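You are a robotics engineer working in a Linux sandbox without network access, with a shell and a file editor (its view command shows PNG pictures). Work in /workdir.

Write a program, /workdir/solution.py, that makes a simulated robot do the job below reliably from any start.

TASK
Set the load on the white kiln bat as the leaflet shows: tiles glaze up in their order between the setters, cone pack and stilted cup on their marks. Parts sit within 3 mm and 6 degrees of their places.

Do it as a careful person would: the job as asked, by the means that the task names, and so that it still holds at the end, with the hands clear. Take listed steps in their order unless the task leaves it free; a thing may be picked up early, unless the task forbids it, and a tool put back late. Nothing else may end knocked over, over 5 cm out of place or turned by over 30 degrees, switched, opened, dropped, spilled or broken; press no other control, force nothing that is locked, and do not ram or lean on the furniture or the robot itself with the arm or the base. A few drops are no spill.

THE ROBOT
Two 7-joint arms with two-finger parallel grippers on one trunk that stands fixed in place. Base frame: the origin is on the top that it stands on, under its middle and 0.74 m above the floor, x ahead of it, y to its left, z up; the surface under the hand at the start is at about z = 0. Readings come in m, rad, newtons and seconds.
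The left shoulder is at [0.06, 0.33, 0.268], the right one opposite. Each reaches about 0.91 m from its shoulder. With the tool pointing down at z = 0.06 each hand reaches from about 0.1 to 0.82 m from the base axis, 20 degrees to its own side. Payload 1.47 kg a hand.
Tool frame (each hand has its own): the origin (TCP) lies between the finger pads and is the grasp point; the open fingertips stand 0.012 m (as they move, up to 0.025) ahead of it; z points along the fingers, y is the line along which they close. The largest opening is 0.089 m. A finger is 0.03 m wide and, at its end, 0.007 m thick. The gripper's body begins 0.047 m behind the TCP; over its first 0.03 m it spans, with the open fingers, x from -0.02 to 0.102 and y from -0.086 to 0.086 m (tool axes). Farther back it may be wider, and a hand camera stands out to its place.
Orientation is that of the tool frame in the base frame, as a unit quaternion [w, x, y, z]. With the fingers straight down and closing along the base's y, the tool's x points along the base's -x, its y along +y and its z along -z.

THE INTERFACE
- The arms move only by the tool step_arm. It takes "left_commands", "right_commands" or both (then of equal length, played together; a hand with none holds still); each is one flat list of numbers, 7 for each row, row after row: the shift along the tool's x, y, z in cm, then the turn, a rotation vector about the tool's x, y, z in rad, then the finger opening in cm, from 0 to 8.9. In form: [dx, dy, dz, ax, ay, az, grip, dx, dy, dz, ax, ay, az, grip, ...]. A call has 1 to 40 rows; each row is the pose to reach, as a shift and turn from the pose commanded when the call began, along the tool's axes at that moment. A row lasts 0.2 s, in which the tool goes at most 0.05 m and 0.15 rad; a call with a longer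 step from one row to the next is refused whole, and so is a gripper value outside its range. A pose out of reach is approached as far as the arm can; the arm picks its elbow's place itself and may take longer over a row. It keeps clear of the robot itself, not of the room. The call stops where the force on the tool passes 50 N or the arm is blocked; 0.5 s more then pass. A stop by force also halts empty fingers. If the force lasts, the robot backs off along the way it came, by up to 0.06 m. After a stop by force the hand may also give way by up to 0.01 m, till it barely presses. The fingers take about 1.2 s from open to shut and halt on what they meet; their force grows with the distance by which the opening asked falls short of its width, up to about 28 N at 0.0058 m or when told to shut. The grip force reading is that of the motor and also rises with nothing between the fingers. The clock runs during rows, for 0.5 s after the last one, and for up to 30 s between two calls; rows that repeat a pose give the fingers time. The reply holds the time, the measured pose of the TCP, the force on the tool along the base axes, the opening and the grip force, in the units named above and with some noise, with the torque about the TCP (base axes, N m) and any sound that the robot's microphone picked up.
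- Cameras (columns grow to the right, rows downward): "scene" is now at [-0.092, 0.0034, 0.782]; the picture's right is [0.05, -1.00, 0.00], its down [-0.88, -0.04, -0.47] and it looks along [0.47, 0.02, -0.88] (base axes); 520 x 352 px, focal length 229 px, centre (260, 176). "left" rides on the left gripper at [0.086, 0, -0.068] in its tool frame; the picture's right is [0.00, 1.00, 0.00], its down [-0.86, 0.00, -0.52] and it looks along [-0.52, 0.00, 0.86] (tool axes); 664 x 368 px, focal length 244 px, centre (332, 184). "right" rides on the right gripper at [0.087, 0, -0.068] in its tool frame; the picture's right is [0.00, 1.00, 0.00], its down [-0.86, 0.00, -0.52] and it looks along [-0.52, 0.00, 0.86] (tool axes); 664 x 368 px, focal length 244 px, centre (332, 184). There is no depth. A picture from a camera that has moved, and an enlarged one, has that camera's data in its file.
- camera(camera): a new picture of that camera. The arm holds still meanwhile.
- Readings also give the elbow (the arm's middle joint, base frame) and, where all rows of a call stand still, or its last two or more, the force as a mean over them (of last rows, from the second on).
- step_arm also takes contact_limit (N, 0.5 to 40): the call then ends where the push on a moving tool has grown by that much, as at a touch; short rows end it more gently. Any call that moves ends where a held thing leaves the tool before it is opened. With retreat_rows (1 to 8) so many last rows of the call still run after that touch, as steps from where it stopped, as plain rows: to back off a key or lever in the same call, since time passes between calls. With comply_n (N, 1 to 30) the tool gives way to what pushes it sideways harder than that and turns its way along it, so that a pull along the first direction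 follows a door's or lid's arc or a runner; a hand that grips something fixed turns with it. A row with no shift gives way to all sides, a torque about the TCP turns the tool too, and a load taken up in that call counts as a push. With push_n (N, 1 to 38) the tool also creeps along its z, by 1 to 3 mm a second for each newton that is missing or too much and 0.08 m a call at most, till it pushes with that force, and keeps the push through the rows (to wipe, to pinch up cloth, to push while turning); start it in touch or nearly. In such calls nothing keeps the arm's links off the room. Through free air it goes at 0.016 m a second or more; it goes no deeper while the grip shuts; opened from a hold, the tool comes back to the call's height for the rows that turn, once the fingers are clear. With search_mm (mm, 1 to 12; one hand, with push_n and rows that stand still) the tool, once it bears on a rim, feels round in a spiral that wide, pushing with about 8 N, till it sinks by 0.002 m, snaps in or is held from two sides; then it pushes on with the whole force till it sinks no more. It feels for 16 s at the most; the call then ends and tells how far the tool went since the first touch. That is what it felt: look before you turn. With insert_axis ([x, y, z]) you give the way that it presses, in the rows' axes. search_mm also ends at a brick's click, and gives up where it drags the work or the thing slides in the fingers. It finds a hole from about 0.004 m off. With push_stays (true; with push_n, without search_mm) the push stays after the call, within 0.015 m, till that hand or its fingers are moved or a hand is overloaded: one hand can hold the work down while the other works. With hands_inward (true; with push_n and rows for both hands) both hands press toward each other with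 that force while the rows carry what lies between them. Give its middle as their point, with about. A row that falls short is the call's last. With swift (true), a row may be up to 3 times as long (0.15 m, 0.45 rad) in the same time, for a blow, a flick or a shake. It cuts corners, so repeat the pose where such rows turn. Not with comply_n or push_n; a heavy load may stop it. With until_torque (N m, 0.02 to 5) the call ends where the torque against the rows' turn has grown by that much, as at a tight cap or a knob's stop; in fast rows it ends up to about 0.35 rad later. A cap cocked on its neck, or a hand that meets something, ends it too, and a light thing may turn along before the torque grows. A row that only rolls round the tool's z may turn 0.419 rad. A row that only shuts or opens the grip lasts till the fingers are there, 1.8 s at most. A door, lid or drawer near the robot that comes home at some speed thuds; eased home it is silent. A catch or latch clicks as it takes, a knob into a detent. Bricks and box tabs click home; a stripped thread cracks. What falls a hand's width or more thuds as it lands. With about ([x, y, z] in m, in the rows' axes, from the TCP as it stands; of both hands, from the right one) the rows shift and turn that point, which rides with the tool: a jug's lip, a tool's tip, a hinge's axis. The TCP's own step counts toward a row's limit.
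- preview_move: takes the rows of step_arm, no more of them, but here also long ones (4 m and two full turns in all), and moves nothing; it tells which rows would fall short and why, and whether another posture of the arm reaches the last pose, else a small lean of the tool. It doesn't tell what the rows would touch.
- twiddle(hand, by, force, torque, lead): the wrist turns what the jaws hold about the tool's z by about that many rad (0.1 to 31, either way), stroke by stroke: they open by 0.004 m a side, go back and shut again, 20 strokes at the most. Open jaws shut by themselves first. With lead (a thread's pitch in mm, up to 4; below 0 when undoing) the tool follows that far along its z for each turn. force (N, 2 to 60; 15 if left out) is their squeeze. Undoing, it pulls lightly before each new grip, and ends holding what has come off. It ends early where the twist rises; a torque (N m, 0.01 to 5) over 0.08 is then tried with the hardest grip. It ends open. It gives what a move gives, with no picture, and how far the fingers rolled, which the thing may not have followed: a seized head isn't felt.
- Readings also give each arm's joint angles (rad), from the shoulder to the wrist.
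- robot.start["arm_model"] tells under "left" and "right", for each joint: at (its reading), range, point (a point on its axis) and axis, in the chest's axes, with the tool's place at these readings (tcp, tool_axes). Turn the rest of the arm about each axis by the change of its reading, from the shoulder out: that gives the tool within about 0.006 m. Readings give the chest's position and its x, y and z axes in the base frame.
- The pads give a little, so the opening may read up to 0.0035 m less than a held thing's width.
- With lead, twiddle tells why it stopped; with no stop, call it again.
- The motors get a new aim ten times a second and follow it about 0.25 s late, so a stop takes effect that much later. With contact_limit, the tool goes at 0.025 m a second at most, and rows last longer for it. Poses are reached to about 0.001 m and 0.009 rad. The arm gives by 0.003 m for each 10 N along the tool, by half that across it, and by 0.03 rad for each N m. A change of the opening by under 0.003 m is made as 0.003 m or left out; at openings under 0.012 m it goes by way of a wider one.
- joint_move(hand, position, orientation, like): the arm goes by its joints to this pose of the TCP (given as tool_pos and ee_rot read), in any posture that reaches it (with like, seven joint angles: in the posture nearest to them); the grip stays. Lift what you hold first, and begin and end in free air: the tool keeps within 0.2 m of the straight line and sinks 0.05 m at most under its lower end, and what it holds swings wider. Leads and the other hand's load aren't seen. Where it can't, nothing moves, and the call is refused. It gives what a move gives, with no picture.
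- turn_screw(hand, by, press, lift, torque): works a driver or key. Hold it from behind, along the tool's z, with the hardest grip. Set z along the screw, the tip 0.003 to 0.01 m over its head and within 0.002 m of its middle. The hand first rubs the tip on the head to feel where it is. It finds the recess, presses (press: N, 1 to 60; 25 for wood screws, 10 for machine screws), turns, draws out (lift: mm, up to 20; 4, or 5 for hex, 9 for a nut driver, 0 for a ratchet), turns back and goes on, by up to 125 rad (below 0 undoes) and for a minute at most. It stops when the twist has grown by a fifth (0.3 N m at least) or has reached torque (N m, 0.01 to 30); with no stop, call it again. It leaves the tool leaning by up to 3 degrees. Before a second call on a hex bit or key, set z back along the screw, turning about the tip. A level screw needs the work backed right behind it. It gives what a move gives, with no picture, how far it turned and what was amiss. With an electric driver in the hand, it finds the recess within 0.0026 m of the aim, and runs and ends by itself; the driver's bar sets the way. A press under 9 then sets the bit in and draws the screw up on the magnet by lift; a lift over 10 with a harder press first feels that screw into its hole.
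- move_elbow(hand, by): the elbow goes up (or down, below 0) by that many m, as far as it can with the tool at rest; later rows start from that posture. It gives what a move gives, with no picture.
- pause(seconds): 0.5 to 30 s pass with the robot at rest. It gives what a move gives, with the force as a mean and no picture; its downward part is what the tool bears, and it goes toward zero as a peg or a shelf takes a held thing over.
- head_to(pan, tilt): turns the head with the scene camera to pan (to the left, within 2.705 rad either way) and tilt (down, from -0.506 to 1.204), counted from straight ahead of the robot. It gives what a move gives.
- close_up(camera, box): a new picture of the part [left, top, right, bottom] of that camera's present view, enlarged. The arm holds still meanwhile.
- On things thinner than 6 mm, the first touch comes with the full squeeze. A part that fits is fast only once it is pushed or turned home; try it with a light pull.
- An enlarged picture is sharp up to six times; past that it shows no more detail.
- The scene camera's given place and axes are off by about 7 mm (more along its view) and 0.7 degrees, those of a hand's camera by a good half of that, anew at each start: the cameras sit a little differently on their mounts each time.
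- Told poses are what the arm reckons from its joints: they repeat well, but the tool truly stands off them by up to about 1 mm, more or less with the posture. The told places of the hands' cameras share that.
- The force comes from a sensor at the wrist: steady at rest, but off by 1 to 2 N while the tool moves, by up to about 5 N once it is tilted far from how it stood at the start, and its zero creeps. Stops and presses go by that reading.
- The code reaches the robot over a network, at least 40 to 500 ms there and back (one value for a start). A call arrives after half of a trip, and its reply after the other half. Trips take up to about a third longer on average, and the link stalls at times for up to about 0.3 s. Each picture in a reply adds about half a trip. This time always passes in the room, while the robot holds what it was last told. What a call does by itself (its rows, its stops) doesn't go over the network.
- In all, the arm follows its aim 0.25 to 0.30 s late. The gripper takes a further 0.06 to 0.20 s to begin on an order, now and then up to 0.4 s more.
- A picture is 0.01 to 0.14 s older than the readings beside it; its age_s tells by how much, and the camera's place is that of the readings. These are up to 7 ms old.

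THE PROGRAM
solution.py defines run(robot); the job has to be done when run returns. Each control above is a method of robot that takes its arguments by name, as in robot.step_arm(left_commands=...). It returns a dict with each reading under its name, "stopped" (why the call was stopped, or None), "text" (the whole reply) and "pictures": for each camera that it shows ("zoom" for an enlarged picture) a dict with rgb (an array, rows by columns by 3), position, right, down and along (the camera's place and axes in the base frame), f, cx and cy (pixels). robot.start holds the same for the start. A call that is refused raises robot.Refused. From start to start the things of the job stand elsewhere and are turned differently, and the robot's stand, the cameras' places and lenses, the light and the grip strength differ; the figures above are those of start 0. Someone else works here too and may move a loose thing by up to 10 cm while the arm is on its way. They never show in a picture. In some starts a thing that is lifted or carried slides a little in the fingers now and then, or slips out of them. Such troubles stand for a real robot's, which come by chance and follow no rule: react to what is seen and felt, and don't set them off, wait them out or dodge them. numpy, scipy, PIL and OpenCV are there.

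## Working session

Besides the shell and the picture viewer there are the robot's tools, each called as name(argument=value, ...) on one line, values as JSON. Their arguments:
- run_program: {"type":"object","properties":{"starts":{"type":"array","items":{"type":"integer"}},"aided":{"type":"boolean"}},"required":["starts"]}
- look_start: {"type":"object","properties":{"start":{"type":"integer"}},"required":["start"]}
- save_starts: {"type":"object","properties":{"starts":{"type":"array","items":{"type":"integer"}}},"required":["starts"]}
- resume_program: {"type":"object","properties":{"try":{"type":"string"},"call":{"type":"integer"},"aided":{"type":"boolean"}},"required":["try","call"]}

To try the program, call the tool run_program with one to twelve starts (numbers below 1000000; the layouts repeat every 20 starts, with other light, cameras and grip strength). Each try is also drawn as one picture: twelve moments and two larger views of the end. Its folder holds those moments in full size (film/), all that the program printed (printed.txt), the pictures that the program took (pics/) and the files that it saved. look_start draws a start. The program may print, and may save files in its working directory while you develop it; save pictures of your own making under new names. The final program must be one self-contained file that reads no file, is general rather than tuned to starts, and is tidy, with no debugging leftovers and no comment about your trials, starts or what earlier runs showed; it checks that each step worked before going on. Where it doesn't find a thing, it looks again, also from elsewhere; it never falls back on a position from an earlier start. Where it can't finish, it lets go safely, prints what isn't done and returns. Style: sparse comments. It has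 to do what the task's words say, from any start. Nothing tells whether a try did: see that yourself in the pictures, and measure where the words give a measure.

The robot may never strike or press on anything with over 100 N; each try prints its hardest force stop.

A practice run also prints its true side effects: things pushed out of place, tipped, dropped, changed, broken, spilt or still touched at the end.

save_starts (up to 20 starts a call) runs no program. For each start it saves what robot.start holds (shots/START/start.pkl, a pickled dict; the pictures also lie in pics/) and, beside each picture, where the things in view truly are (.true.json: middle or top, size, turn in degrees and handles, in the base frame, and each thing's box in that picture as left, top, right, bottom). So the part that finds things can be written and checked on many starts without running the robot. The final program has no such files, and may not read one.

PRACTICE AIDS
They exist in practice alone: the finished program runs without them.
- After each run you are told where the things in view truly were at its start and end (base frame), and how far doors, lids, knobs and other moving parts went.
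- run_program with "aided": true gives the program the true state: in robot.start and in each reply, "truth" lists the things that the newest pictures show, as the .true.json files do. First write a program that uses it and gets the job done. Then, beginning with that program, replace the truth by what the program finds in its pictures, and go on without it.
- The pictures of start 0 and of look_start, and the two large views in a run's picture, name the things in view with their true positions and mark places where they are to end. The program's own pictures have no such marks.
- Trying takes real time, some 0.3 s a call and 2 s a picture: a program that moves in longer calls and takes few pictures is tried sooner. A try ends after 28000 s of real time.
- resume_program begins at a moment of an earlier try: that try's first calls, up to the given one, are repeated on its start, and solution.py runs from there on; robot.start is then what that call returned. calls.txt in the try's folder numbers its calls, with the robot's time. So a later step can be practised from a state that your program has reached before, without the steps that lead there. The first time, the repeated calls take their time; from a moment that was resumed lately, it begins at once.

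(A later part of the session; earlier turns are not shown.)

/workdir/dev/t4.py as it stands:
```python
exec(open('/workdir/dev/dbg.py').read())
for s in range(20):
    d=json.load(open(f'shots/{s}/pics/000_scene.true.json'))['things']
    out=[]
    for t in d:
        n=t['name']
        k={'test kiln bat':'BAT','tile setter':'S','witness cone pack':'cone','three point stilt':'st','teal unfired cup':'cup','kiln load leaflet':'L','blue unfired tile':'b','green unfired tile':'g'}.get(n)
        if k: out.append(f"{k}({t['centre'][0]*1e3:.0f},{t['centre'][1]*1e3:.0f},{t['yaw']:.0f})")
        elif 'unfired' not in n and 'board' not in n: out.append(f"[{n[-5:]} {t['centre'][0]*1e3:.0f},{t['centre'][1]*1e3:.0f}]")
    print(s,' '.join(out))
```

```bash
cd /workdir && ls runs/008_start14 | head -20; cut -c1-220 runs/008_start14/log.txt | head -150
```

```text
calls.txt
film
film.png
log.txt
pics
printed.txt
rec.pkl
solution.py
[  1    6.0] l 26r->(350.6,574.6,320.0 y-51.6 t0.0) lag[-0.2, 0.4, 0.4, -0.1, 0.2, 0.2] gap88.8 F[0.4, -0.2, -0.1]   [0.5, -0.7, -0.9, 2.1, -0.5, 1.5, -1.1]
[  2   12.6] r 28r->(350.6,-575.0,320.0 y51.6 t0.0) lag[-0.0, 0.6, -0.1, -0.2, -0.1, 0.1] gap88.8 F[0.3, 0.1, 0.2]   [-0.3, -0.4, -0.3, 2.1, -0.1, 1.4, -1.5]
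[  2   12.6] > find_bat_and_leaflet
[  5   12.6] < find_bat_and_leaflet [blue yellow green pink] kiln bat(277.3,142.1,28.0 y116.5 t0.0) leaf(521.5,130.6,0.0 y4.6 t0.0) 
[  5   12.6] > calibrate left
[  6   21.4]   l 23r->(307.5,159.7,170.0 y-149.7 t0.0) lag[0.1, -0.7, -0.2, -0.1, -0.1, 0.0] gap88.8 F[0.0, -0.1, 0.2]   [1.3, -0.6, -0.6, 2.7, -0.4, 1.0, -1.7]
[  7   21.4]   < sight_bat (279.5,134.1,32.9 y116.0 t0.3) q0.99 
[  8   28.4]   l 26r->(279.5,134.1,200.0 y-41.7 t20.1) lag[0.2, 0.1, 0.2, 0.1, -0.1, -0.0] gap88.8 F[0.1, 0.0, 0.0]   [0.8, -0.9, -0.1, 3.0, -0.1, 0.8, 0.1]
[  9   28.4]   < sight_bat (283.2,134.2,33.8 y116.0 t0.4) q0.99 
[ 10   32.1]   l 9r->(256.8,157.3,150.0 y-41.2 t0.0) lag[0.0, 0.2, 0.1, 0.2, 0.2, 0.1] gap88.8 F[0.1, 0.0, 0.2]   
[ 11   32.1]   < sight_bat (284.2,133.0,33.1 y115.9 t0.3) q0.99 
[ 12   38.5]   l 23r->(270.9,100.6,160.0 y67.6 t0.0) lag[-0.4, -0.1, -0.3, -0.1, 0.3, -0.2] gap88.8 F[-0.1, -0.1, 0.0]   [0.4, -0.5, 0.4, 2.7, 0.2, 0.9, 1.8]
[ 13   38.5]   < sight_bat (283.8,137.9,32.9 y116.0 t0.2) q1.00 
[ 13   38.5] < calibrate  [-0.9, -0.7, 5.6, -0.2, 0.1, 0.1]kiln bat(282.3,135.3,28.0 y116.0 t0.0)q0.99,0.99,0.99,1.00 
[ 13   38.5] > calibrate right
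[ 14   45.6]   l 26r->(350.6,574.6,320.0 y-51.6 t0.0) lag[-0.2, 0.4, 0.6, -0.1, 0.0, 0.0] gap88.8 F[0.0, -0.1, -0.1]   [0.4, -0.6, -0.8, 2.1, -0.4, 1.5, -1.2]
[ 15   54.0]   r 37r->(317.1,131.3,170.0 y173.3 t0.0) lag[0.2, -0.1, -0.2, 0.1, -0.0, -0.1] gap88.8 F[0.4, -0.2, -0.2]   [0.6, 0.3, 0.5, 1.9, -0.1, 1.0, -1.9]
[ 16   54.0]   < sight_bat (283.8,134.0,23.0 y116.0 t0.3) q0.99 
[ 17   61.2]   r 26r->(283.8,134.0,200.0 y64.3 t20.1) lag[0.1, -0.2, -0.5, -0.1, -0.1, -0.3] gap88.8 F[0.0, -0.2, 0.1]   [0.7, -0.0, 0.4, 2.3, 0.0, 0.5, -0.0]
[ 18   61.2]   < sight_bat (281.6,134.4,22.7 y116.1 t0.1) q1.00 
[ 19   64.9]   r 9r->(266.5,102.8,150.0 y64.5 t0.0) lag[-0.2, 0.1, -0.4, -0.1, 0.2, -0.0] gap88.8 F[0.4, -0.4, 0.2]   
[ 20   64.9]   < sight_bat (281.0,133.4,23.0 y116.0 t0.0) q1.00 
[ 21   71.3]   r 23r->(255.9,157.9,160.0 y-44.3 t0.0) lag[-0.1, 0.3, -0.6, -0.2, 0.1, 0.2] gap88.8 F[0.3, -0.3, -0.4]   [0.9, 0.3, 0.3, 1.9, -0.1, 1.0, 2.0]
[ 22   71.3]   < sight_bat (281.2,136.3,23.0 y116.0 t0.1) q0.99 
[ 22   71.3] < calibrate  [0.2, 1.1, -5.0, 0.0, 0.0, 0.1]kiln bat(282.1,134.7,28.0 y115.9 t0.0)q0.99,1.00,1.00,0.99 
[ 22   71.3] < align_scene  [4.8, -7.2, -7.3, -0.0, 0.3, 0.5](526.1,120.9,0.0 y4.1 t0.0) 
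[ 22   71.3] > hunt
[ 23   81.1]   r 39r->(350.6,-575.0,320.0 y51.6 t0.0) lag[-0.5, 0.3, 0.6, -0.0, 0.1, 0.1] gap88.8 F[0.5, 0.1, -0.5]   [0.1, -0.4, -0.6, 2.1, -0.3, 1.4, -1.4]
[ 26   81.1] < hunt  [blue tile(438.4,10.1,20.0 y1.1 t0.0) setter(277.2,367.7,18.0 y94.9 t0.0) setter(286.1,-113.0,18.0 y96.0 t0.0) setter(397.6,422.4,18.0 y78.5 t0.0) yellow tile(435.9,89.9,20.0 y1.6 t0.0) green tile(43
[ 26   81.1] > attempt blue tile step
[ 26   81.1]   > approach blue tile(438.4,10.1,20.0 y1.1 t0.0) (306.1,85.2,28.0 y115.9 t0.0)
[ 27   93.9]     r 31r->(438.4,10.1,104.6 y91.1 t0.0) lag[-0.5, 0.2, -0.3, 0.2, -0.2, -0.1] gap65.9 F[0.4, -0.4, -0.4]   [0.8, 0.3, -0.1, 2.1, 0.0, 0.8, -0.9]
[ 29   93.9]     < measure  blue tile(439.5,10.7,20.0 y1.0 t0.0)q1.00,1.00,1.00,0.51,0.48 TRUE[439, 11, 26] y-89.0 t0 
[ 29   93.9]   < approach plan(right c0.2 G(0.0,0.0,24.6 y0.0 t0.0) o[66. 66.] 90->0)  
[ 30  100.3]     r 17r->(439.5,10.7,44.6 y91.0 t0.0) lag[-0.4, -0.3, -0.3, 0.2, -0.2, -0.1] gap65.9 F[0.6, -0.2, -0.7] {'contact_limit': 5}  [0.8, 0.4, -0.0, 2.1, 0.0, 0.7, -0.9]
[ 31  102.8]     r 2r->(439.5,10.7,44.6 y91.0 t0.0) lag[-0.4, -0.3, -0.6, 0.1, -0.2, -0.1] gap50.0 F[0.3, -0.1, -0.6]   
[ 33  105.9]     r 6r->(439.5,10.7,64.6 y91.0 t0.0) lag[-0.3, -0.3, -0.4, 0.1, -0.2, -0.1] gap50.0 F[0.5, -0.2, -1.3]   
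[ 33  105.9]   < pick  q0.88,0.94 grip[1.0, -0.1, -0.6, -0.1, -0.2, 0.0] bias[0.9, 0.1, 0.8, -0.0, -0.9, -0.0] 
[ 34  110.0]   r 15r->(306.5,84.3,88.2 y115.9 t0.3) lag[0.5, -0.4, -0.1, 0.1, 0.0, 0.0] gap50.0 F[0.6, 0.0, -1.0]   [0.9, 0.2, 0.1, 2.2, -0.0, 0.7, -1.0]
[ 35  110.0]   < regauge  q0.99,0.78 free[-0.3, 0.3, -0.2, -0.0, -0.0, -0.1] used[-0.0, 0.5, 0.1, 0.0, -0.0, -0.1](305.0,85.2,63.2 y115.8 t0.1) TRUE[306, 85, 69] y-64.0 t0 
[ 36  110.0]     < sight_bat (282.3,134.7,28.0 y115.9 t0.0) q1.00 
[ 36  110.0]   < sight_place (306.4,85.2,28.0 y115.9 t0.0) q1.00 
[ 37  114.2]     r 8r->(307.2,84.6,65.1 y116.0 t0.3) lag[-0.5, -0.5, -0.2, 0.1, 0.0, 0.2] gap50.0 F[0.5, 0.2, -0.6] {'contact_limit': 4}  
[ 38  117.1]     r 12r->(307.2,84.6,47.1 y116.0 t0.3) lag[-0.6, 0.3, -6.1, 0.1, 0.0, 0.2] gap50.0 F[0.5, 0.4, 0.1] {'contact_limit': 3} STOP stopped in row 9 (right hand): the force on the tool changed by as much as was 
[ 38  117.1]   < lower 0.0001  
[ 39  118.9]   r 2r->(307.7,84.2,53.2 y116.0 t0.3) lag[-0.0, -0.1, 0.1, 0.1, 0.0, 0.2] gap65.9 F[0.5, -0.2, -0.2]   
[ 40  121.5]   r 8r->(307.7,84.2,113.2 y116.0 t0.3) lag[0.4, -0.8, 0.3, 0.1, 0.0, 0.2] gap65.9 F[0.6, 0.1, -0.1]   
[ 41  121.5]     < sight_bat (282.3,134.8,28.0 y115.9 t0.0) q0.99 
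[ 42  121.5]     < measure  blue tile(307.3,84.6,28.0 y115.8 t0.0)q1.00,1.00,0.50,1.00 TRUE[307, 85, 34] y-64.0 t0 
[ 42  121.5]   < inspect  SEAT blue tile(-56.1,-0.5,0.0 y-0.1 t0.0) err 1.2mm 0.1deg 
[ 42  121.5] > attempt setter step
[ 42  121.5]   > approach setter(286.1,-113.0,18.0 y96.0 t0.0) (306.4,85.3,28.0 y115.9 t0.0)
[ 43  127.1]     r 13r->(286.1,-113.0,119.6 y96.0 t0.0) lag[0.5, -0.9, -0.1, 0.2, 0.1, -0.3] gap65.9 F[0.3, -0.2, -0.2]   
[ 45  127.1]     < measure  setter(285.8,-112.3,18.0 y95.9 t0.0)q1.00,1.00,1.00 TRUE[286, -112, 35] y-84.0 t0 
[ 45  127.1]   < approach plan(right c0.1 G(0.0,0.0,41.6 y0.0 t0.0) o[66. 66.] 0->0)  
[ 46  133.6]     r 18r->(285.8,-112.3,59.6 y95.9 t0.0) lag[0.6, -0.7, 0.3, 0.2, 0.1, 0.1] gap65.9 F[0.1, 0.0, -0.6] {'contact_limit': 5}  [0.8, -0.2, -0.0, 2.8, 0.0, 0.5, -0.9]
[ 47  136.2]     r 2r->(285.8,-112.3,59.6 y95.9 t0.0) lag[0.7, -0.6, 0.0, 0.2, 0.1, 0.1] gap50.0 F[0.0, -0.5, 0.2]   
[ 49  139.2]     r 6r->(285.8,-112.3,79.6 y95.9 t0.0) lag[0.1, -0.4, -0.3, 0.2, 0.1, 0.1] gap50.0 F[0.4, 0.4, -2.7]   
[ 49  139.2]   < pick  q0.97,0.97 grip[-1.0, -0.3, 0.0, -0.2, 0.1, 0.0] bias[-0.1, -0.0, 0.0, -0.0, 0.1, 0.0] 
[ 50  144.1]   r 19r->(305.9,86.1,104.6 y115.9 t0.3) lag[0.6, -0.6, 0.3, 0.2, -0.1, 0.1] gap50.0 F[0.6, 0.0, -2.5]   [0.9, 0.2, 0.1, 2.2, -0.0, 0.8, -1.0]
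[ 51  144.1]   < regauge  q0.98,0.97 free[0.1, 0.2, -0.0, -0.0, 0.0, -0.1] used[0.0, 0.2, -0.1, 0.0, 0.0, -0.1](305.3,85.4,62.6 y115.7 t0.2) TRUE[305, 86, 79] y-64.0 t0 
[ 52  144.1]     < sight_bat (282.1,134.9,28.0 y115.9 t0.0) q1.00 
[ 52  144.1]   < sight_place (306.2,85.4,28.0 y115.9 t0.0) q1.00 
[ 53  148.4]     r 8r->(305.9,86.3,81.7 y116.0 t0.3) lag[0.3, -0.2, -0.2, 0.2, -0.1, -0.1] gap50.0 F[0.3, -0.1, -2.4] {'contact_limit': 4}  
[ 54  151.2]     r 12r->(305.9,86.3,63.7 y116.0 t0.3) lag[0.5, -0.0, -6.3, 0.1, -0.2, -0.1] gap50.0 F[0.7, 0.2, -2.4] {'contact_limit': 3} STOP stopped in row 9 (right hand): the force on the tool changed by as much as w
[ 54  151.2]   < lower 0.0003  
[ 55  153.0]   r 2r->(305.7,86.8,70.0 y116.0 t0.3) lag[0.0, -0.0, 0.0, 0.2, -0.1, -0.1] gap66.4 F[0.7, 0.0, -0.4]   
[ 56  155.6]   r 8r->(305.7,86.8,130.0 y116.0 t0.3) lag[0.3, -0.4, -0.1, -0.0, 0.0, -0.1] gap66.4 F[0.0, 0.4, -0.6]   
[ 57  155.6]     < sight_bat (282.2,134.8,28.0 y115.9 t0.0) q1.00 
[ 58  155.6]     < measure  setter(305.9,86.1,28.0 y116.1 t0.0)q0.99,1.00,0.16,0.22 TRUE[306, 86, 45] y-64.0 t0 
[ 58  155.6]   < inspect  SEAT setter(-54.1,-0.1,-0.0 y0.2 t0.0) err 0.9mm 0.2deg 
[ 58  155.6] > attempt yellow tile step
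[ 58  155.6]   > approach yellow tile(437.1,91.8,20.0 y0.6 t0.0) (306.2,85.3,64.0 y115.9 t0.0)
[ 59  160.7]     r 10r->(437.1,91.8,104.6 y90.6 t0.0) lag[-0.4, 0.0, 0.3, -0.1, -0.2, -0.2] gap66.4 F[0.2, 0.3, -0.1]   
[ 61  160.7]     < measure  yellow tile(438.0,90.6,20.0 y1.0 t0.0)q1.00,0.99,0.99,0.51,0.48 TRUE[438, 91, 26] y-89.0 t0 
[ 61  160.7]   < approach plan(right c0.5 G(0.0,0.0,24.6 y0.0 t0.0) o[66. 66.] 90->0)  
[ 62  167.1]     r 17r->(438.0,90.6,44.6 y91.0 t0.0) lag[-0.1, 0.1, 0.6, -0.2, -0.1, -0.1] gap66.4 F[0.2, 0.3, 0.1] {'contact_limit': 5}  [0.9, 0.6, -0.0, 1.8, 0.0, 0.7, -0.8]
[ 63  169.6]     r 2r->(438.0,90.6,44.6 y91.0 t0.0) lag[-0.5, -0.8, 0.3, -0.2, -0.1, -0.1] gap50.0 F[0.6, 0.3, 0.1]   
[ 65  172.7]     r 6r->(438.0,90.6,64.6 y91.0 t0.0) lag[-0.1, -0.2, 0.2, -0.2, -0.1, -0.1] gap50.0 F[0.3, 0.1, -0.9]   
[ 65  172.7]   < pick  q0.88,0.90 grip[0.9, -0.3, 0.3, 0.2, -0.1, 0.0] bias[0.5, -0.1, 0.4, 0.0, -0.8, 0.1] 
[ 66  176.7]   r 15r->(306.3,84.4,123.3 y115.9 t0.3) lag[-0.3, -0.7, 0.5, -0.0, 0.1, -0.1] gap50.0 F[0.3, -0.1, -0.5]   [0.9, 0.2, 0.1, 2.2, -0.0, 0.8, -1.0]
[ 67  176.7]   < regauge  q0.95,0.94 free[-0.2, 0.1, 0.0, -0.0, 0.2, -0.1] used[-0.0, 0.2, 0.1, -0.0, 0.0, -0.2](305.6,84.7,98.6 y115.8 t0.1) TRUE[306, 85, 105] y-64.0 t0 
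[ 68  176.7]   < sight_place (306.2,85.6,64.0 y116.0 t0.0) q1.00 
[ 69  180.9]     r 8r->(306.4,84.7,100.2 y116.3 t0.3) lag[-0.0, -0.4, 0.4, -0.0, 0.1, -0.1] gap50.0 F[0.0, 0.3, -0.8] {'contact_limit': 4}  
[ 70  183.9]     r 13r->(306.4,84.7,82.2 y116.3 t0.3) lag[0.3, -0.2, -6.2, -0.0, 0.1, -0.1] gap50.0 F[0.2, 0.1, 0.4] {'contact_limit': 3} STOP stopped in row 10 (right hand): the force on the tool changed by as much as w
[ 70  183.9]   < lower 0.0002  
[ 71  185.8]   r 2r->(306.1,84.9,88.4 y116.3 t0.3) lag[-0.0, 0.0, 0.0, -0.0, 0.1, -0.1] gap65.9 F[0.2, 0.1, -0.1]   
[ 72  188.6]   r 9r->(306.1,84.9,148.4 y116.3 t0.3) lag[-0.4, -0.2, -0.1, -0.0, 0.1, -0.1] gap65.9 F[0.4, 0.2, -0.4]   
[ 73  188.6]     < sight_bat (282.5,134.8,28.0 y115.9 t0.0) q1.00 
[ 74  188.6]     < measure  yellow tile(306.0,85.4,64.0 y116.4 t0.0)q0.98,0.98,0.98 TRUE[306, 85, 70] y-64.0 t0 
[ 74  188.6]   < inspect  SEAT yellow tile(-54.7,0.5,36.0 y0.4 t0.0) err 0.6mm 0.4deg 
[ 74  188.6] > attempt setter step
[ 74  188.6]   > approach setter(277.2,367.7,18.0 y94.9 t0.0) (306.5,85.3,64.0 y115.9 t0.0)
[ 75  198.3]     r 34r->(350.6,-575.0,320.0 y51.6 t0.0) lag[-0.3, 0.1, 0.1, 0.2, 0.1, 0.1] gap65.9 F[0.5, 0.2, -0.4]   [0.1, -0.4, -0.6, 2.1, -0.2, 1.4, -1.4]
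[ 76  202.5]     l 16r->(277.2,367.7,119.6 y-85.1 t0.0) lag[0.6, -0.1, 0.1, -0.2, -0.1, -0.2] gap65.9 F[0.0, -0.7, 0.3]   [0.4, -0.9, -0.6, 3.0, -0.6, 1.1, -1.2]
[ 78  202.5]     < measure  setter(277.2,368.4,18.0 y94.9 t0.0)q1.00,1.00,1.00 TRUE[277, 368, 35] y-85.0 t0 
[ 78  202.5]   < approach plan(left c1.5 G(0.0,0.0,41.6 y0.0 t0.0) o[66. 66.] 180->180)  
[ 79  209.0]     l 18r->(277.2,368.4,59.6 y-85.1 t0.0) lag[0.4, 0.8, -0.1, -0.2, -0.1, -0.1] gap65.9 F[-0.2, -0.6, 0.2] {'contact_limit': 5}  [0.3, -0.7, -0.7, 3.1, -0.7, 0.7, -1.2]
[ 80  211.3]     l 2r->(277.2,368.4,59.6 y-85.1 t0.0) lag[0.5, 0.6, -0.3, -0.2, -0.0, -0.1] gap50.0 F[0.6, -0.5, 0.0]   
[ 82  214.3]     l 6r->(277.2,368.4,79.6 y-85.1 t0.0) lag[0.4, 0.7, 0.4, -0.2, -0.0, -0.1] gap50.0 F[0.1, -0.6, -2.4]   
[ 82  214.3]   < pick  q0.97,0.97 grip[-0.4, 0.4, -0.3, 0.2, -0.0, -0.2] bias[0.0, 0.0, 0.1, -0.0, 0.0, -0.0] 
[ 83  221.0]   l 28r->(306.5,84.8,140.9 y-63.9 t0.2) lag[0.1, 0.9, -0.3, -0.2, 0.3, 0.2] gap50.0 F[-0.1, -0.5, -2.1]   [0.9, -0.3, -0.1, 2.6, -0.0, 0.8, -0.3]
[ 84  221.0]   < regauge  q0.98,0.98 free[0.1, 0.2, -3.6, -0.0, -0.1, -0.0] used[-0.0, 0.2, -3.7, -0.0, -0.0, -0.0](306.0,84.6,95.6 y-64.3 t0.4) TRUE[306, 84, 112] y-64.0 t0 
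[ 85  221.0]   < sight_place (306.2,86.1,64.0 y116.3 t0.0) q0.85 
[ 86  225.2]     l 7r->(305.9,85.4,121.6 y-63.6 t0.2) lag[-0.1, 0.3, 0.1, 0.0, -0.2, 0.0] gap50.0 F[-0.1, -0.7, -1.9] {'contact_limit': 4}  
[ 87  228.2]     l 13r->(305.9,85.4,103.6 y-63.6 t0.2) lag[0.3, 0.1, -5.9, 0.0, -0.2, 0.0] gap50.0 F[0.2, -0.5, -2.0] {'contact_limit': 3} STOP stopped in row 10 (left hand): the force on the tool changed by as much as w
[ 87  228.2]   < lower -0.0001  
[ 88  230.0]   l 2r->(306.0,85.1,109.5 y-63.6 t0.2) lag[0.1, -0.0, -0.1, -0.1, -0.1, 0.0] gap65.6 F[0.0, -0.7, 0.2]   
[ 89  232.8]   l 9r->(306.0,85.1,169.5 y-63.6 t0.2) lag[-0.2, 0.4, -0.1, -0.1, -0.1, 0.0] gap65.6 F[0.1, -0.5, -0.1]   
[ 90  232.8]     < sight_bat (282.6,135.1,28.0 y115.9 t0.0) q0.98 
[ 91  232.8]     < measure  setter(306.4,85.3,64.0 y-63.7 t0.0)q0.99,1.00,0.26 TRUE[306, 85, 81] y-64.0 t0 
[ 91  232.8]   < inspect  SEAT setter(-55.2,0.4,36.0 y-179.7 t0.0) err 0.4mm 0.3deg 
[ 91  232.8] > attempt green tile step
[ 91  232.8]   > approach green tile(434.1,249.1,20.0 y1.6 t0.0) (306.7,85.6,100.0 y115.9 t0.0)
[ 92  238.4]     l 13r->(434.1,249.1,104.6 y-88.4 t0.0) lag[-0.3, 0.8, 0.5, -0.2, -0.0, -0.1] gap65.6 F[0.2, -0.6, -0.1]   
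[ 94  238.4]     < measure  green tile(435.4,250.5,20.0 y1.0 t0.0)q1.00,0.99,0.99,0.51,0.49 TRUE[435, 251, 26] y-89.0 t0 
[ 94  238.4]   < approach plan(left c0.2 G(0.0,0.0,24.6 y0.0 t0.0) o[66. 66.] -90->180)  
[ 95  244.9]     l 18r->(435.4,250.5,44.6 y-89.0 t0.0) lag[-0.1, 0.8, 0.0, -0.2, -0.0, -0.2] gap65.6 F[0.3, -0.6, 0.1] {'contact_limit': 5}  [0.7, 0.1, -0.5, 2.6, 0.1, 0.5, -1.4]
[ 96  247.4]     l 2r->(435.4,250.5,44.6 y-89.0 t0.0) lag[-0.1, 0.8, -0.2, -0.2, 0.1, -0.2] gap50.0 F[0.2, -0.6, 0.1]   
[ 98  250.4]     l 6r->(435.4,250.5,64.6 y-89.0 t0.0) lag[0.0, 0.4, 0.1, -0.2, 0.1, -0.2] gap50.0 F[-0.1, -0.7, -0.5]   
[ 98  250.4]   < pick  q0.84,0.89 grip[0.4, 0.5, -0.2, 0.2, 0.1, -0.0] bias[0.8, 0.1, 0.8, -0.0, -0.8, 0.0] 
[ 99  255.7]   l 21r->(306.1,85.9,159.8 y-64.0 t0.3) lag[-0.7, 0.4, 0.6, -0.1, 0.0, 0.1] gap50.0 F[-0.2, -0.5, -0.4]   [0.9, -0.3, -0.2, 2.6, -0.1, 0.9, -0.3]
[100  255.7]   < regauge  q0.95,0.92 free[0.2, -0.2, 0.1, -0.0, -0.1, -0.0] used[0.0, -0.4, -0.1, 0.0, 0.0, -0.0](305.6,85.8,134.3 y-64.2 t0.1) TRUE[305, 86, 140] y-64.0 t0 
[101  255.7]   < sight_place (306.6,85.5,100.0 y115.9 t0.0) q0.99 
[102  260.0]     l 8r->(306.4,85.9,136.9 y-64.0 t0.3) lag[-0.5, 0.7, 0.7, -0.1, 0.0, 0.1] gap50.0 F[0.2, -0.6, -0.5] {'contact_limit': 4}  
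[103  262.8]     l 12r->(306.4,85.9,118.9 y-64.0 t0.3) lag[-0.2, 0.9, -5.7, 0.0, 0.0, 0.1] gap50.0 F[0.0, -0.7, 0.4] {'contact_limit': 3} STOP stopped in row 9 (left hand): the force on the tool changed by as much as was
[103  262.8]   < lower -0.0003  
[104  264.6]   l 2r->(305.5,85.7,124.6 y-64.0 t0.3) lag[0.0, 0.0, 0.0, 0.0, 0.0, 0.1] gap65.9 F[-0.1, -0.4, 0.1]   
[105  267.4]   l 9r->(305.5,85.7,184.6 y-64.0 t0.3) lag[0.4, -0.0, -0.2, 0.0, 0.0, 0.1] gap65.9 F[0.1, -0.7, 0.2]   
[106  267.4]     < sight_bat (282.5,135.4,28.0 y116.0 t0.0) q1.00 
[107  267.4]     < measure  green tile(306.0,85.9,100.0 y-64.2 t0.0)q0.99,1.00 TRUE[306, 86, 106] y-64.0 t0 
[107  267.4]   < inspect  SEAT green tile(-54.7,0.5,72.0 y179.9 t0.0) err 0.6mm 0.1deg 
[107  267.4] > attempt setter step
[107  267.4]   > approach setter(397.6,422.4,18.0 y78.5 t0.0) (306.6,85.9,100.0 y116.0 t0.0)
[108  273.9]     l 18r->(397.6,422.4,119.6 y-101.5 t0.0) lag[0.1, -0.4, 0.3, -0.3, -0.1, -0.2] gap65.9 F[-0.2, -0.6, -0.1]   [0.6, -0.3, -0.9, 2.6, -0.4, 0.8, -1.7]
[110  273.9]     < measure  setter(398.3,423.7,18.0 y78.6 t0.0)q1.00,1.00,1.00 TRUE[398, 423, 35] y79.0 t0 
[110  273.9]   < approach plan(left c0.3 G(0.0,0.0,41.6 y0.0 t0.0) o[66. 66.] 180->180)  
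[111  280.0]     l 17r->(398.3,423.7,59.6 y-101.4 t0.0) lag[-0.3, -0.5, 0.2, -0.3, -0.1, -0.1] gap65.9 F[-0.1, -0.6, 0.2] {'contact_limit': 5}  [0.7, -0.1, -1.0, 2.7, -0.2, 0.5, -1.9]
[112  282.6]     l 2r->(398.3,423.7,59.6 y-101.4 t0.0) lag[-0.2, -0.5, 0.1, -0.3, -0.1, -0.1] gap50.0 F[-1.2, -1.0, 3.3]   
[114  285.6]     l 6r->(398.3,423.7,79.6 y-101.4 t0.0) lag[-0.7, -0.2, 0.0, -0.3, -0.1, -0.1] gap50.0 F[-0.1, -0.6, -2.2]   
[114  285.6]   < pick  q0.95,0.97 grip[0.6, 0.4, 0.1, 0.2, -0.1, -0.0] bias[0.1, -0.0, 0.4, -0.0, 0.1, -0.0] 
[115  292.5]   l 29r->(306.1,86.3,176.5 y-64.0 t0.3) lag[0.1, -0.8, -0.0, -0.2, -0.1, 0.1] gap50.0 F[0.0, -0.3, -2.0]   [1.0, -0.4, -0.2, 2.5, -0.1, 1.0, -0.3]
[116  292.5]   < regauge  q0.97,0.96 free[0.2, 0.2, 0.5, 0.0, -0.1, 0.0] used[-0.0, 0.2, 0.3, 0.0, -0.0, 0.0](307.4,86.2,135.3 y-64.1 t0.2) TRUE[307, 86, 152] y116.0 t0 
[117  292.5]   < sight_place (306.6,85.7,100.0 y116.0 t0.0) q0.99 
[118  296.8]     l 8r->(305.9,85.9,153.2 y-64.1 t0.3) lag[0.0, -0.6, -0.5, -0.2, -0.1, 0.0] gap50.0 F[0.3, -0.9, -1.6] {'contact_limit': 4}  
[119  299.7]     l 13r->(305.9,85.9,135.2 y-64.1 t0.3) lag[-0.1, -0.4, -6.6, -0.2, -0.1, 0.0] gap50.0 F[-0.2, -0.3, -1.8] {'contact_limit': 3} STOP stopped in row 10 (left hand): the force on the tool changed by as much 
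[119  299.7]   < lower 0.0006  
[120  301.5]   l 2r->(306.3,86.2,141.8 y-64.1 t0.3) lag[0.1, -0.0, -0.2, -0.2, -0.1, 0.0] gap66.4 F[-0.1, -0.7, 0.0]   
[121  304.4]   l 9r->(306.3,86.2,201.8 y-64.1 t0.3) lag[0.3, 0.0, 0.1, -0.2, -0.1, 0.0] gap66.4 F[-0.1, -0.4, -0.2]   
[122  304.4]     < sight_bat (282.5,135.4,28.0 y116.0 t0.0) q1.00 
```

```bash
cd /workdir && python3 - <<'E'
import pickle,numpy as np
np.set_printoptions(precision=3,suppress=True,linewidth=200)
d=pickle.load(open('shots/18/start.pkl','rb'))
for h in ('left','right'):
    for k,v in d['arm_model'][h].items(): print(h,k,np.array(v).round(3).tolist())
print([k for k in d])
E
python3 dev/t4.py; grep -n -E "fell|STOP|!|recover" runs/008_start18/log.txt | grep -v "changed by" | cut -c1-260
```

```text
left at [-1.037, -0.593, 0.634, 2.213, 0.341, 1.435, 2.603]
left range [[-3.054, 3.054], [-2.025, 2.059], [-3.054, 3.054], [-0.052, 3.159], [-3.054, 3.054], [-1.658, 3.107], [-3.054, 3.054]]
left point [[0.06, 0.33, 0.0], [0.06, 0.33, 0.0], [-0.023, 0.189, 0.243], [0.021, 0.203, 0.267], [0.334, 0.36, 0.292], [0.334, 0.36, 0.292], [0.4, 0.399, 0.195]]
left axis [[0.0, 0.0, -1.0], [-0.861, 0.509, 0.0], [0.284, 0.481, -0.829], [-0.444, 0.833, 0.331], [-0.851, -0.507, 0.136], [-0.512, 0.859, 0.0], [0.001, 0.0, 1.0]]
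0 BAT(257,33,-92) b(393,-91,-92) S(248,274,-88) S(389,292,-177) g(400,149,-92) S(234,-206,-87) cone(401,-176,-92) st(332,-174,-92) cup(375,-260,-92) L(581,11,-89) [shirt 268,-465]
1 BAT(249,21,-84) b(401,-83,-84) S(208,258,-80) S(336,282,-90) g(376,155,-84) S(259,-219,-79) cone(421,-167,-84) st(352,-174,-84) cup(407,-254,-84) L(590,46,-91) [shirt 268,-465]
2 BAT(312,121,-90) b(452,2,-90) S(294,361,-86) S(424,372,-96) g(451,242,-90) S(297,-119,-85) cone(463,-83,-90) st(396,-85,60) cup(437,-186,8) L(637,158,-92) [shirt 318,-365]
3 BAT(301,21,-91) b(439,-101,-91) S(289,261,-87) S(429,310,24) g(443,139,-91) S(282,-218,-86) cone(443,-171,-78) st(379,-185,-91) cup(424,-271,-91) L(625,18,-92) [shirt 318,-465] [towel 377,491]
4 BAT(298,-25,-90) b(438,-145,-90) S(282,215,-86) S(412,225,-96) g(438,95,-90) S(269,-258,-27) cone(466,-222,-173) st(379,-230,-90) cup(425,-315,-90) L(627,-96,-86) [shirt 318,-515] [towel 377,441]
5 BAT(307,130,-92) b(442,5,-92) S(301,371,-88) S(452,418,-15) g(452,245,-92) S(282,-109,-87) cone(449,-80,-92) st(380,-78,-92) cup(423,-164,-92) L(627,88,-89)
6 BAT(298,25,-90) b(438,-95,-90) S(267,262,-72) S(415,248,-23) g(438,145,-90) S(282,-215,-85) cone(448,-180,-90) st(379,-180,-90) cup(425,-265,-90) L(617,25,-87) [towel 377,491] [shirt 318,-465]
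7 BAT(234,31,-89) b(377,-85,-89) S(198,282,82) S(342,284,-95) g(371,155,-89) S(224,-209,-84) cone(389,-170,-89) st(321,-172,-89) cup(368,-256,-89) L(569,-22,-91) [shirt 268,-465]
8 BAT(299,18,-93) b(433,-108,-93) S(294,259,-89) S(428,297,13) g(444,132,-93) S(272,-221,-88) cone(439,-194,-93) st(370,-190,-93) cup(401,-291,128) L(638,15,-90)
9 BAT(258,31,-88) b(403,-83,-88) S(224,236,27) S(363,285,-94) g(394,156,-88) S(251,-209,-83) cone(416,-168,-88) st(347,-170,-88) cup(388,-264,152) L(581,-40,-93) [shirt 268,-465]
10 BAT(290,-34,-89) b(432,-151,-89) S(270,206,-85) S(400,218,-95) g(428,88,-89) S(278,-274,-84) cone(444,-236,-89) st(375,-238,-89) cup(422,-322,-89) [shirt 318,-515] [shirt 155,-768] [shirt 163,-763] L(624,-80,-85)
11 BAT(242,18,-89) b(384,-100,-89) S(222,258,-85) S(351,270,-95) g(380,140,-89) S(230,-222,-84) cone(396,-184,-89) st(327,-186,-89) cup(374,-270,-89) L(561,59,-89) [shirt 268,-465] [towel 327,491]
12 BAT(258,-24,-88) b(402,-139,-88) S(233,215,-84) S(374,262,165) g(393,101,-88) S(250,-265,-83) cone(415,-224,-88) st(346,-226,-88) cup(395,-309,-88) L(580,-107,-90) [shirt 268,-515]
13 BAT(305,134,-88) b(448,18,-88) S(283,374,-84) S(422,369,-141) g(442,258,-88) S(295,-106,-83) cone(460,-67,-88) st(391,-69,-88) cup(439,-171,-133) L(631,110,-88) [shirt 318,-365]
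14 BAT(282,135,116) b(439,11,-89) S(277,368,-85) S(398,423,79) g(435,251,-89) S(286,-112,-84) cone(451,-74,-89) st(382,-75,-89) cup(429,-159,-89) L(631,131,-86)
15 BAT(248,30,-89) b(390,-88,-89) S(227,269,-85) S(357,282,-95) g(386,152,-89) S(237,-211,-84) cone(402,-172,-89) st(333,-174,-89) cup(381,-258,-89) L(584,116,-87) [shirt 268,-465]
16 BAT(285,35,-86) b(434,-74,-86) S(247,250,136) S(379,293,-92) g(415,165,-86) S(288,-206,-81) cone(450,-158,-86) st(382,-163,-86) cup(434,-245,-86) L(617,26,-87) [shirt 318,-465]
17 BAT(250,15,-91) b(387,-108,-91) S(238,255,-87) S(380,304,20) g(392,132,-91) S(229,-225,-86) cone(393,-175,-5) st(327,-192,-91) cup(388,-286,44) L(554,-2,-91) [shirt 268,-465] [towel 327,491]
18 BAT(233,120,-88) b(377,5,-88) S(208,359,-84) S(338,414,27) g(368,245,-88) S(225,-121,-83) cone(390,-80,-88) st(321,-82,-88) cup(382,-166,-82) L(576,212,-88) [towel 327,591]
19 BAT(290,21,-87) b(436,-91,-87) S(260,259,-83) S(389,277,-93) g(423,149,-87) S(287,-220,-82) cone(471,-178,132) st(382,-179,-87) cup(433,-262,-87) L(626,23,-87) [shirt 318,-465]
46:[ 46  134.0]   r 21r->(230.3,174.4,87.7 y92.0 t0.3) lag[-80.8, 82.6, 10.0, -0.1, -0.1, -0.3] gap42.4 F[-0.4, 0.2, 0.3]  STOP stopped in row 12 (right hand): the held thing left the tool; the commanded pose is now th [1.2, 0.3, -0.2, 2.1, 0.1, 0.7, -0.6]
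47:[ 46  134.0] ! attempt Mishap('it slipped out of the fingers')
48:[ 46  134.0] > recover
57:[ 53  147.1]     ! measure Mishap('it is not where it was')
58:[ 53  147.1]   ! approach Mishap('it is not where it was')
59:[ 53  147.1] ! attempt Mishap('it is not where it was')
60:[ 53  147.1] > recover
69:[ 60  158.7]     ! measure Mishap('it is not where it was')
70:[ 60  158.7]   ! approach Mishap('it is not where it was')
71:[ 60  158.7] ! attempt Mishap('it is not where it was')
72:[ 60  158.7] > recover
103:[ 84  200.6]     r 12r->(208.4,354.0,122.7 y96.2 t14.3) lag[-67.9, 4.1, -14.7, -0.2, -5.4, 1.4] gap66.0 F[-0.6, 0.2, 0.5]  STOP fell short [1.1, 0.6, 0.2, 1.6, -0.1, 0.8, -0.3]
104:[ 84  200.6]   ! approach Mishap('the right arm stopped: fell short')
105:[ 84  200.6] ! attempt Mishap('the right arm stopped: fell short')
106:[ 84  200.6] > recover
107:[ 85  202.2]   r 9r->(219.9,285.4,180.1 y94.7 t8.9) lag[-4.7, 0.1, 25.0, -0.0, -0.0, 0.1] gap66.0 F[-0.1, 0.4, 0.4]  STOP fell short [1.1, 0.5, 0.3, 1.6, -0.1, 0.9, -0.3]
110:[ 86  203.8]     r 38r->(208.4,354.0,122.7 y-83.8 t14.3) lag[56.1, -4.1, -46.6, -9.2, 3.0, -170.0] gap66.0 F[-0.5, 0.2, 0.5]  STOP fell short [1.1, 0.5, 0.2, 1.6, -0.1, 0.9, -0.1]
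111:[ 86  203.8]   ! approach Mishap('the right arm stopped: fell short')
112:[ 86  203.8] ! attempt Mishap('the right arm stopped: fell short')
113:[ 86  203.8] > recover
114:[ 87  204.7]   r 8r->(219.6,289.0,213.9 y86.3 t8.1) lag[-8.5, -0.1, 59.5, 0.0, -0.0, 0.0] gap66.0 F[-0.6, 0.3, 0.5]  STOP fell short [1.1, 0.5, 0.2, 1.6, -0.1, 0.9, -0.1]
120:[ 91  209.9]     r 18r->(208.1,353.8,62.7 y96.2 t14.3) lag[13.1, 0.5, -53.3, -0.1, -0.2, 0.3] gap66.0 F[-0.1, 0.2, 0.3] {'contact_limit': 5} STOP fell short [1.0, 0.8, 0.5, 1.4, -0.4, 0.8, -0.1]
121:[ 91  209.9]   ! pick Mishap('the right arm stopped: fell short')
122:[ 91  209.9] ! attempt Mishap('the right arm stopped: fell short')
123:[ 91  209.9] > recover
135:[102  239.7]   l 33r->(229.7,169.7,107.5 y91.9 t14.1) lag[174.4, -5.6, 65.2, -39.6, -0.1, 155.5] gap50.0 F[-0.6, 0.1, -2.5]  STOP fell short [0.3, -2.0, -1.4, 3.2, -1.1, 1.9, -0.8]
136:[102  239.7] ! attempt Mishap('the left arm stopped: fell short')
137:[102  239.7] > recoverTraceback (most recent call last):
  File "<stdin>", line 5, in <module>
numpy._core._exceptions._UFuncOutputCastingError: Cannot cast ufunc 'multiply' output from dtype('float64') to dtype('bool') with casting rule 'same_kind'
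```

```bash
cd /workdir && grep -n -E "stilt|!" runs/008_start14/log.txt | cut -c1-240 | tail -30; grep -E "SEAT" runs/008_start*/log.txt | cut -c1-150
```

```text
29:[ 26   81.1] < hunt  [blue tile(438.4,10.1,20.0 y1.1 t0.0) setter(277.2,367.7,18.0 y94.9 t0.0) setter(286.1,-113.0,18.0 y96.0 t0.0) setter(397.6,422.4,18.0 y78.5 t0.0) yellow tile(435.9,89.9,20.0 y1.6 t0.0) green tile(434.1,249.1,20.0 y1
197:[157  389.5] > attempt stilt step
198:[157  389.5]   > approach stilt(377.8,-75.8,12.0 y29.9 t0.0) (273.7,206.4,28.0 y116.0 t0.0)
200:[160  397.7]     < measure  stilt(378.1,-75.7,12.0 y30.9 t0.0)q0.96,0.96,0.96 TRUE[382, -75, 20] y-89.0 t0 
216:[173  429.3]     < measure  stilt(275.8,206.1,28.0 y-4.0 t0.0)q1.00,1.00,1.00 TRUE[279, 204, 36] y-124.0 t0 
217:[173  429.3]   ! inspect Mishap('it sits 2.0 mm and 0.0 degrees off')
218:[173  429.3] ! attempt Mishap('it sits 2.0 mm and 0.0 degrees off')
221:[174  434.0] > attempt stilt step
222:[174  434.0]   > approach stilt(275.8,206.1,28.0 y-4.0 t0.0) (273.8,206.3,28.0 y116.0 t0.0)
224:[177  436.9]     < measure  stilt(275.5,206.1,28.0 y-4.2 t0.0)q0.98,0.98,0.98 TRUE[279, 204, 36] y-124.0 t0 
240:[190  463.3]     < measure  stilt(273.5,206.4,28.0 y-4.4 t0.0)q1.00,1.00,1.00 TRUE[277, 205, 36] y-124.0 t0 
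241:[190  463.3]   < inspect  SEAT stilt(68.2,-23.9,0.0 y-120.6 t0.0) err 0.2mm 0.6deg 
runs/008_start0/log.txt:[ 42  113.1]   < inspect  SEAT blue tile(-54.7,0.0,0.0 y-179.9 t0.0) err 0.3mm 0.1deg 
runs/008_start0/log.txt:[ 58  144.4]   < inspect  SEAT setter(-55.2,0.1,0.0 y179.9 t0.0) err 0.2mm 0.1deg 
runs/008_start0/log.txt:[ 74  175.0]   < inspect  SEAT yellow tile(-55.1,-0.6,36.0 y180.0 t0.0) err 0.7mm 0.0deg 
runs/008_start0/log.txt:[ 91  215.5]   < inspect  SEAT setter(-54.5,0.4,36.0 y-0.2 t0.0) err 0.6mm 0.2deg 
runs/008_start0/log.txt:[107  246.4]   < inspect  SEAT green tile(-55.1,0.7,72.0 y0.4 t0.0) err 0.7mm 0.4deg 
runs/008_start0/log.txt:[126  283.9]   < inspect  SEAT setter(-55.5,0.1,72.0 y-0.4 t0.0) err 0.5mm 0.4deg 
runs/008_start0/log.txt:[142  315.6]   < inspect  SEAT pink tile(-54.9,-0.9,108.0 y0.1 t0.0) err 0.9mm 0.1deg 
runs/008_start0/log.txt:[158  347.8]   < inspect  SEAT cone pack(68.5,37.1,0.0 y0.2 t0.0) err 1.2mm 0.2deg 
runs/008_start0/log.txt:[174  380.2]   < inspect  SEAT stilt(67.7,-24.2,0.0 y-119.7 t0.0) err 0.3mm 0.3deg 
runs/008_start0/log.txt:[191  424.0]   < inspect  SEAT cup(67.9,-23.9,15.0 y30.0 t0.0) err 0.2mm 0.0deg 
runs/008_start14/log.txt:[ 42  121.5]   < inspect  SEAT blue tile(-56.1,-0.5,0.0 y-0.1 t0.0) err 1.2mm 0.1deg 
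runs/008_start14/log.txt:[ 58  155.6]   < inspect  SEAT setter(-54.1,-0.1,-0.0 y0.2 t0.0) err 0.9mm 0.2deg 
runs/008_start14/log.txt:[ 74  188.6]   < inspect  SEAT yellow tile(-54.7,0.5,36.0 y0.4 t0.0) err 0.6mm 0.4deg 
runs/008_start14/log.txt:[ 91  232.8]   < inspect  SEAT setter(-55.2,0.4,36.0 y-179.7 t0.0) err 0.4mm 0.3deg 
runs/008_start14/log.txt:[107  267.4]   < inspect  SEAT green tile(-54.7,0.5,72.0 y179.9 t0.0) err 0.6mm 0.1deg 
runs/008_start14/log.txt:[123  304.4]   < inspect  SEAT setter(-55.4,-0.3,72.0 y180.0 t0.0) err 0.5mm 0.0deg 
runs/008_start14/log.txt:[139  339.8]   < inspect  SEAT pink tile(-55.2,-0.4,108.0 y180.0 t0.0) err 0.5mm 0.0deg 
runs/008_start14/log.txt:[157  389.5]   < inspect  SEAT cone pack(68.9,36.1,0.0 y-0.2 t0.0) err 0.9mm 0.2deg 
runs/008_start14/log.txt:[190  463.3]   < inspect  SEAT stilt(68.2,-23.9,0.0 y-120.6 t0.0) err 0.2mm 0.6deg 
runs/008_start14/log.txt:[206  504.1]   < inspect  SEAT cup(68.1,-24.4,15.0 y-45.0 t0.0) err 0.4mm 0.0deg 
runs/008_start17/log.txt:[ 42   97.7]   < inspect  SEAT blue tile(-55.0,-0.1,0.0 y180.0 t0.0) err 0.1mm 0.0deg 
runs/008_start17/log.txt:[ 58  122.9]   < inspect  SEAT setter(-54.4,0.6,0.0 y179.9 t0.0) err 0.9mm 0.1deg 
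runs/008_start17/log.txt:[ 74  147.9]   < inspect  SEAT yellow tile(-55.7,-0.1,36.0 y179.9 t0.0) err 0.7mm 0.1deg 
runs/008_start17/log.txt:[ 91  182.2]   < inspect  SEAT setter(-55.6,-0.3,36.0 y0.2 t0.0) err 0.7mm 0.2deg 
runs/008_start17/log.txt:[107  206.8]   < inspect  SEAT green tile(-54.3,0.2,72.0 y-0.2 t0.0) err 0.8mm 0.2deg 
runs/008_start17/log.txt:[123  235.0]   < inspect  SEAT setter(-54.3,0.1,72.0 y-0.6 t0.0) err 0.7mm 0.6deg 
runs/008_start17/log.txt:[139  260.4]   < inspect  SEAT pink tile(-55.1,0.1,108.0 y-0.2 t0.0) err 0.2mm 0.2deg 
runs/008_start17/log.txt:[155  287.6]   < inspect  SEAT cone pack(69.0,36.0,0.0 y0.0 t0.0) err 1.0mm 0.0deg 
runs/008_start17/log.txt:[171  314.3]   < inspect  SEAT stilt(68.1,-24.6,0.0 y-120.4 t0.0) err 0.6mm 0.4deg 
runs/008_start17/log.txt:[197  363.9]   < inspect  SEAT cup(68.3,-24.5,15.0 y30.0 t0.0) err 0.6mm 0.0deg 
runs/008_start18/log.txt:[ 83  197.5]   < inspect  SEAT blue tile(-55.6,-0.9,0.0 y-179.6 t0.0) err 1.1mm 0.4deg 
runs/008_start18/log.txt:[126  288.1]   < inspect  SEAT setter(-54.9,0.7,0.0 y0.1 t0.0) err 0.7mm 0.1deg 
runs/008_start18/log.txt:[142  314.4]   < inspect  SEAT yellow tile(-54.1,-0.4,36.0 y0.3 t0.0) err 1.0mm 0.3deg 
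runs/008_start18/log.txt:[158  344.2]   < inspect  SEAT setter(-54.5,-0.5,36.0 y0.0 t0.0) err 0.7mm 0.0deg 
runs/008_start18/log.txt:[174  370.9]   < inspect  SEAT green tile(-55.2,0.3,72.0 y0.2 t0.0) err 0.4mm 0.2deg 
runs/008_start18/log.txt:[191  407.9]   < inspect  SEAT setter(-55.4,-1.2,72.0 y-179.8 t0.0) err 1.3mm 0.2deg 
runs/008_start18/log.txt:[207  436.1]   < inspect  SEAT pink tile(-54.7,-0.6,108.0 y-179.9 t0.0) err 0.7mm 0.1deg 
runs/008_start18/log.txt:[225  477.4]   < inspect  SEAT cone pack(68.3,35.5,-0.0 y0.5 t0.0) err 0.6mm 0.5deg 
runs/008_start18/log.txt:[241  505.6]   < inspect  SEAT stilt(68.1,-23.5,-0.0 y-120.0 t0.0) err 0.5mm 0.0deg 
runs/008_start18/log.txt:[257  536.2]   < inspect  SEAT cup(68.0,-24.5,15.0 y30.0 t0.0) err 0.5mm 0.0deg 
```

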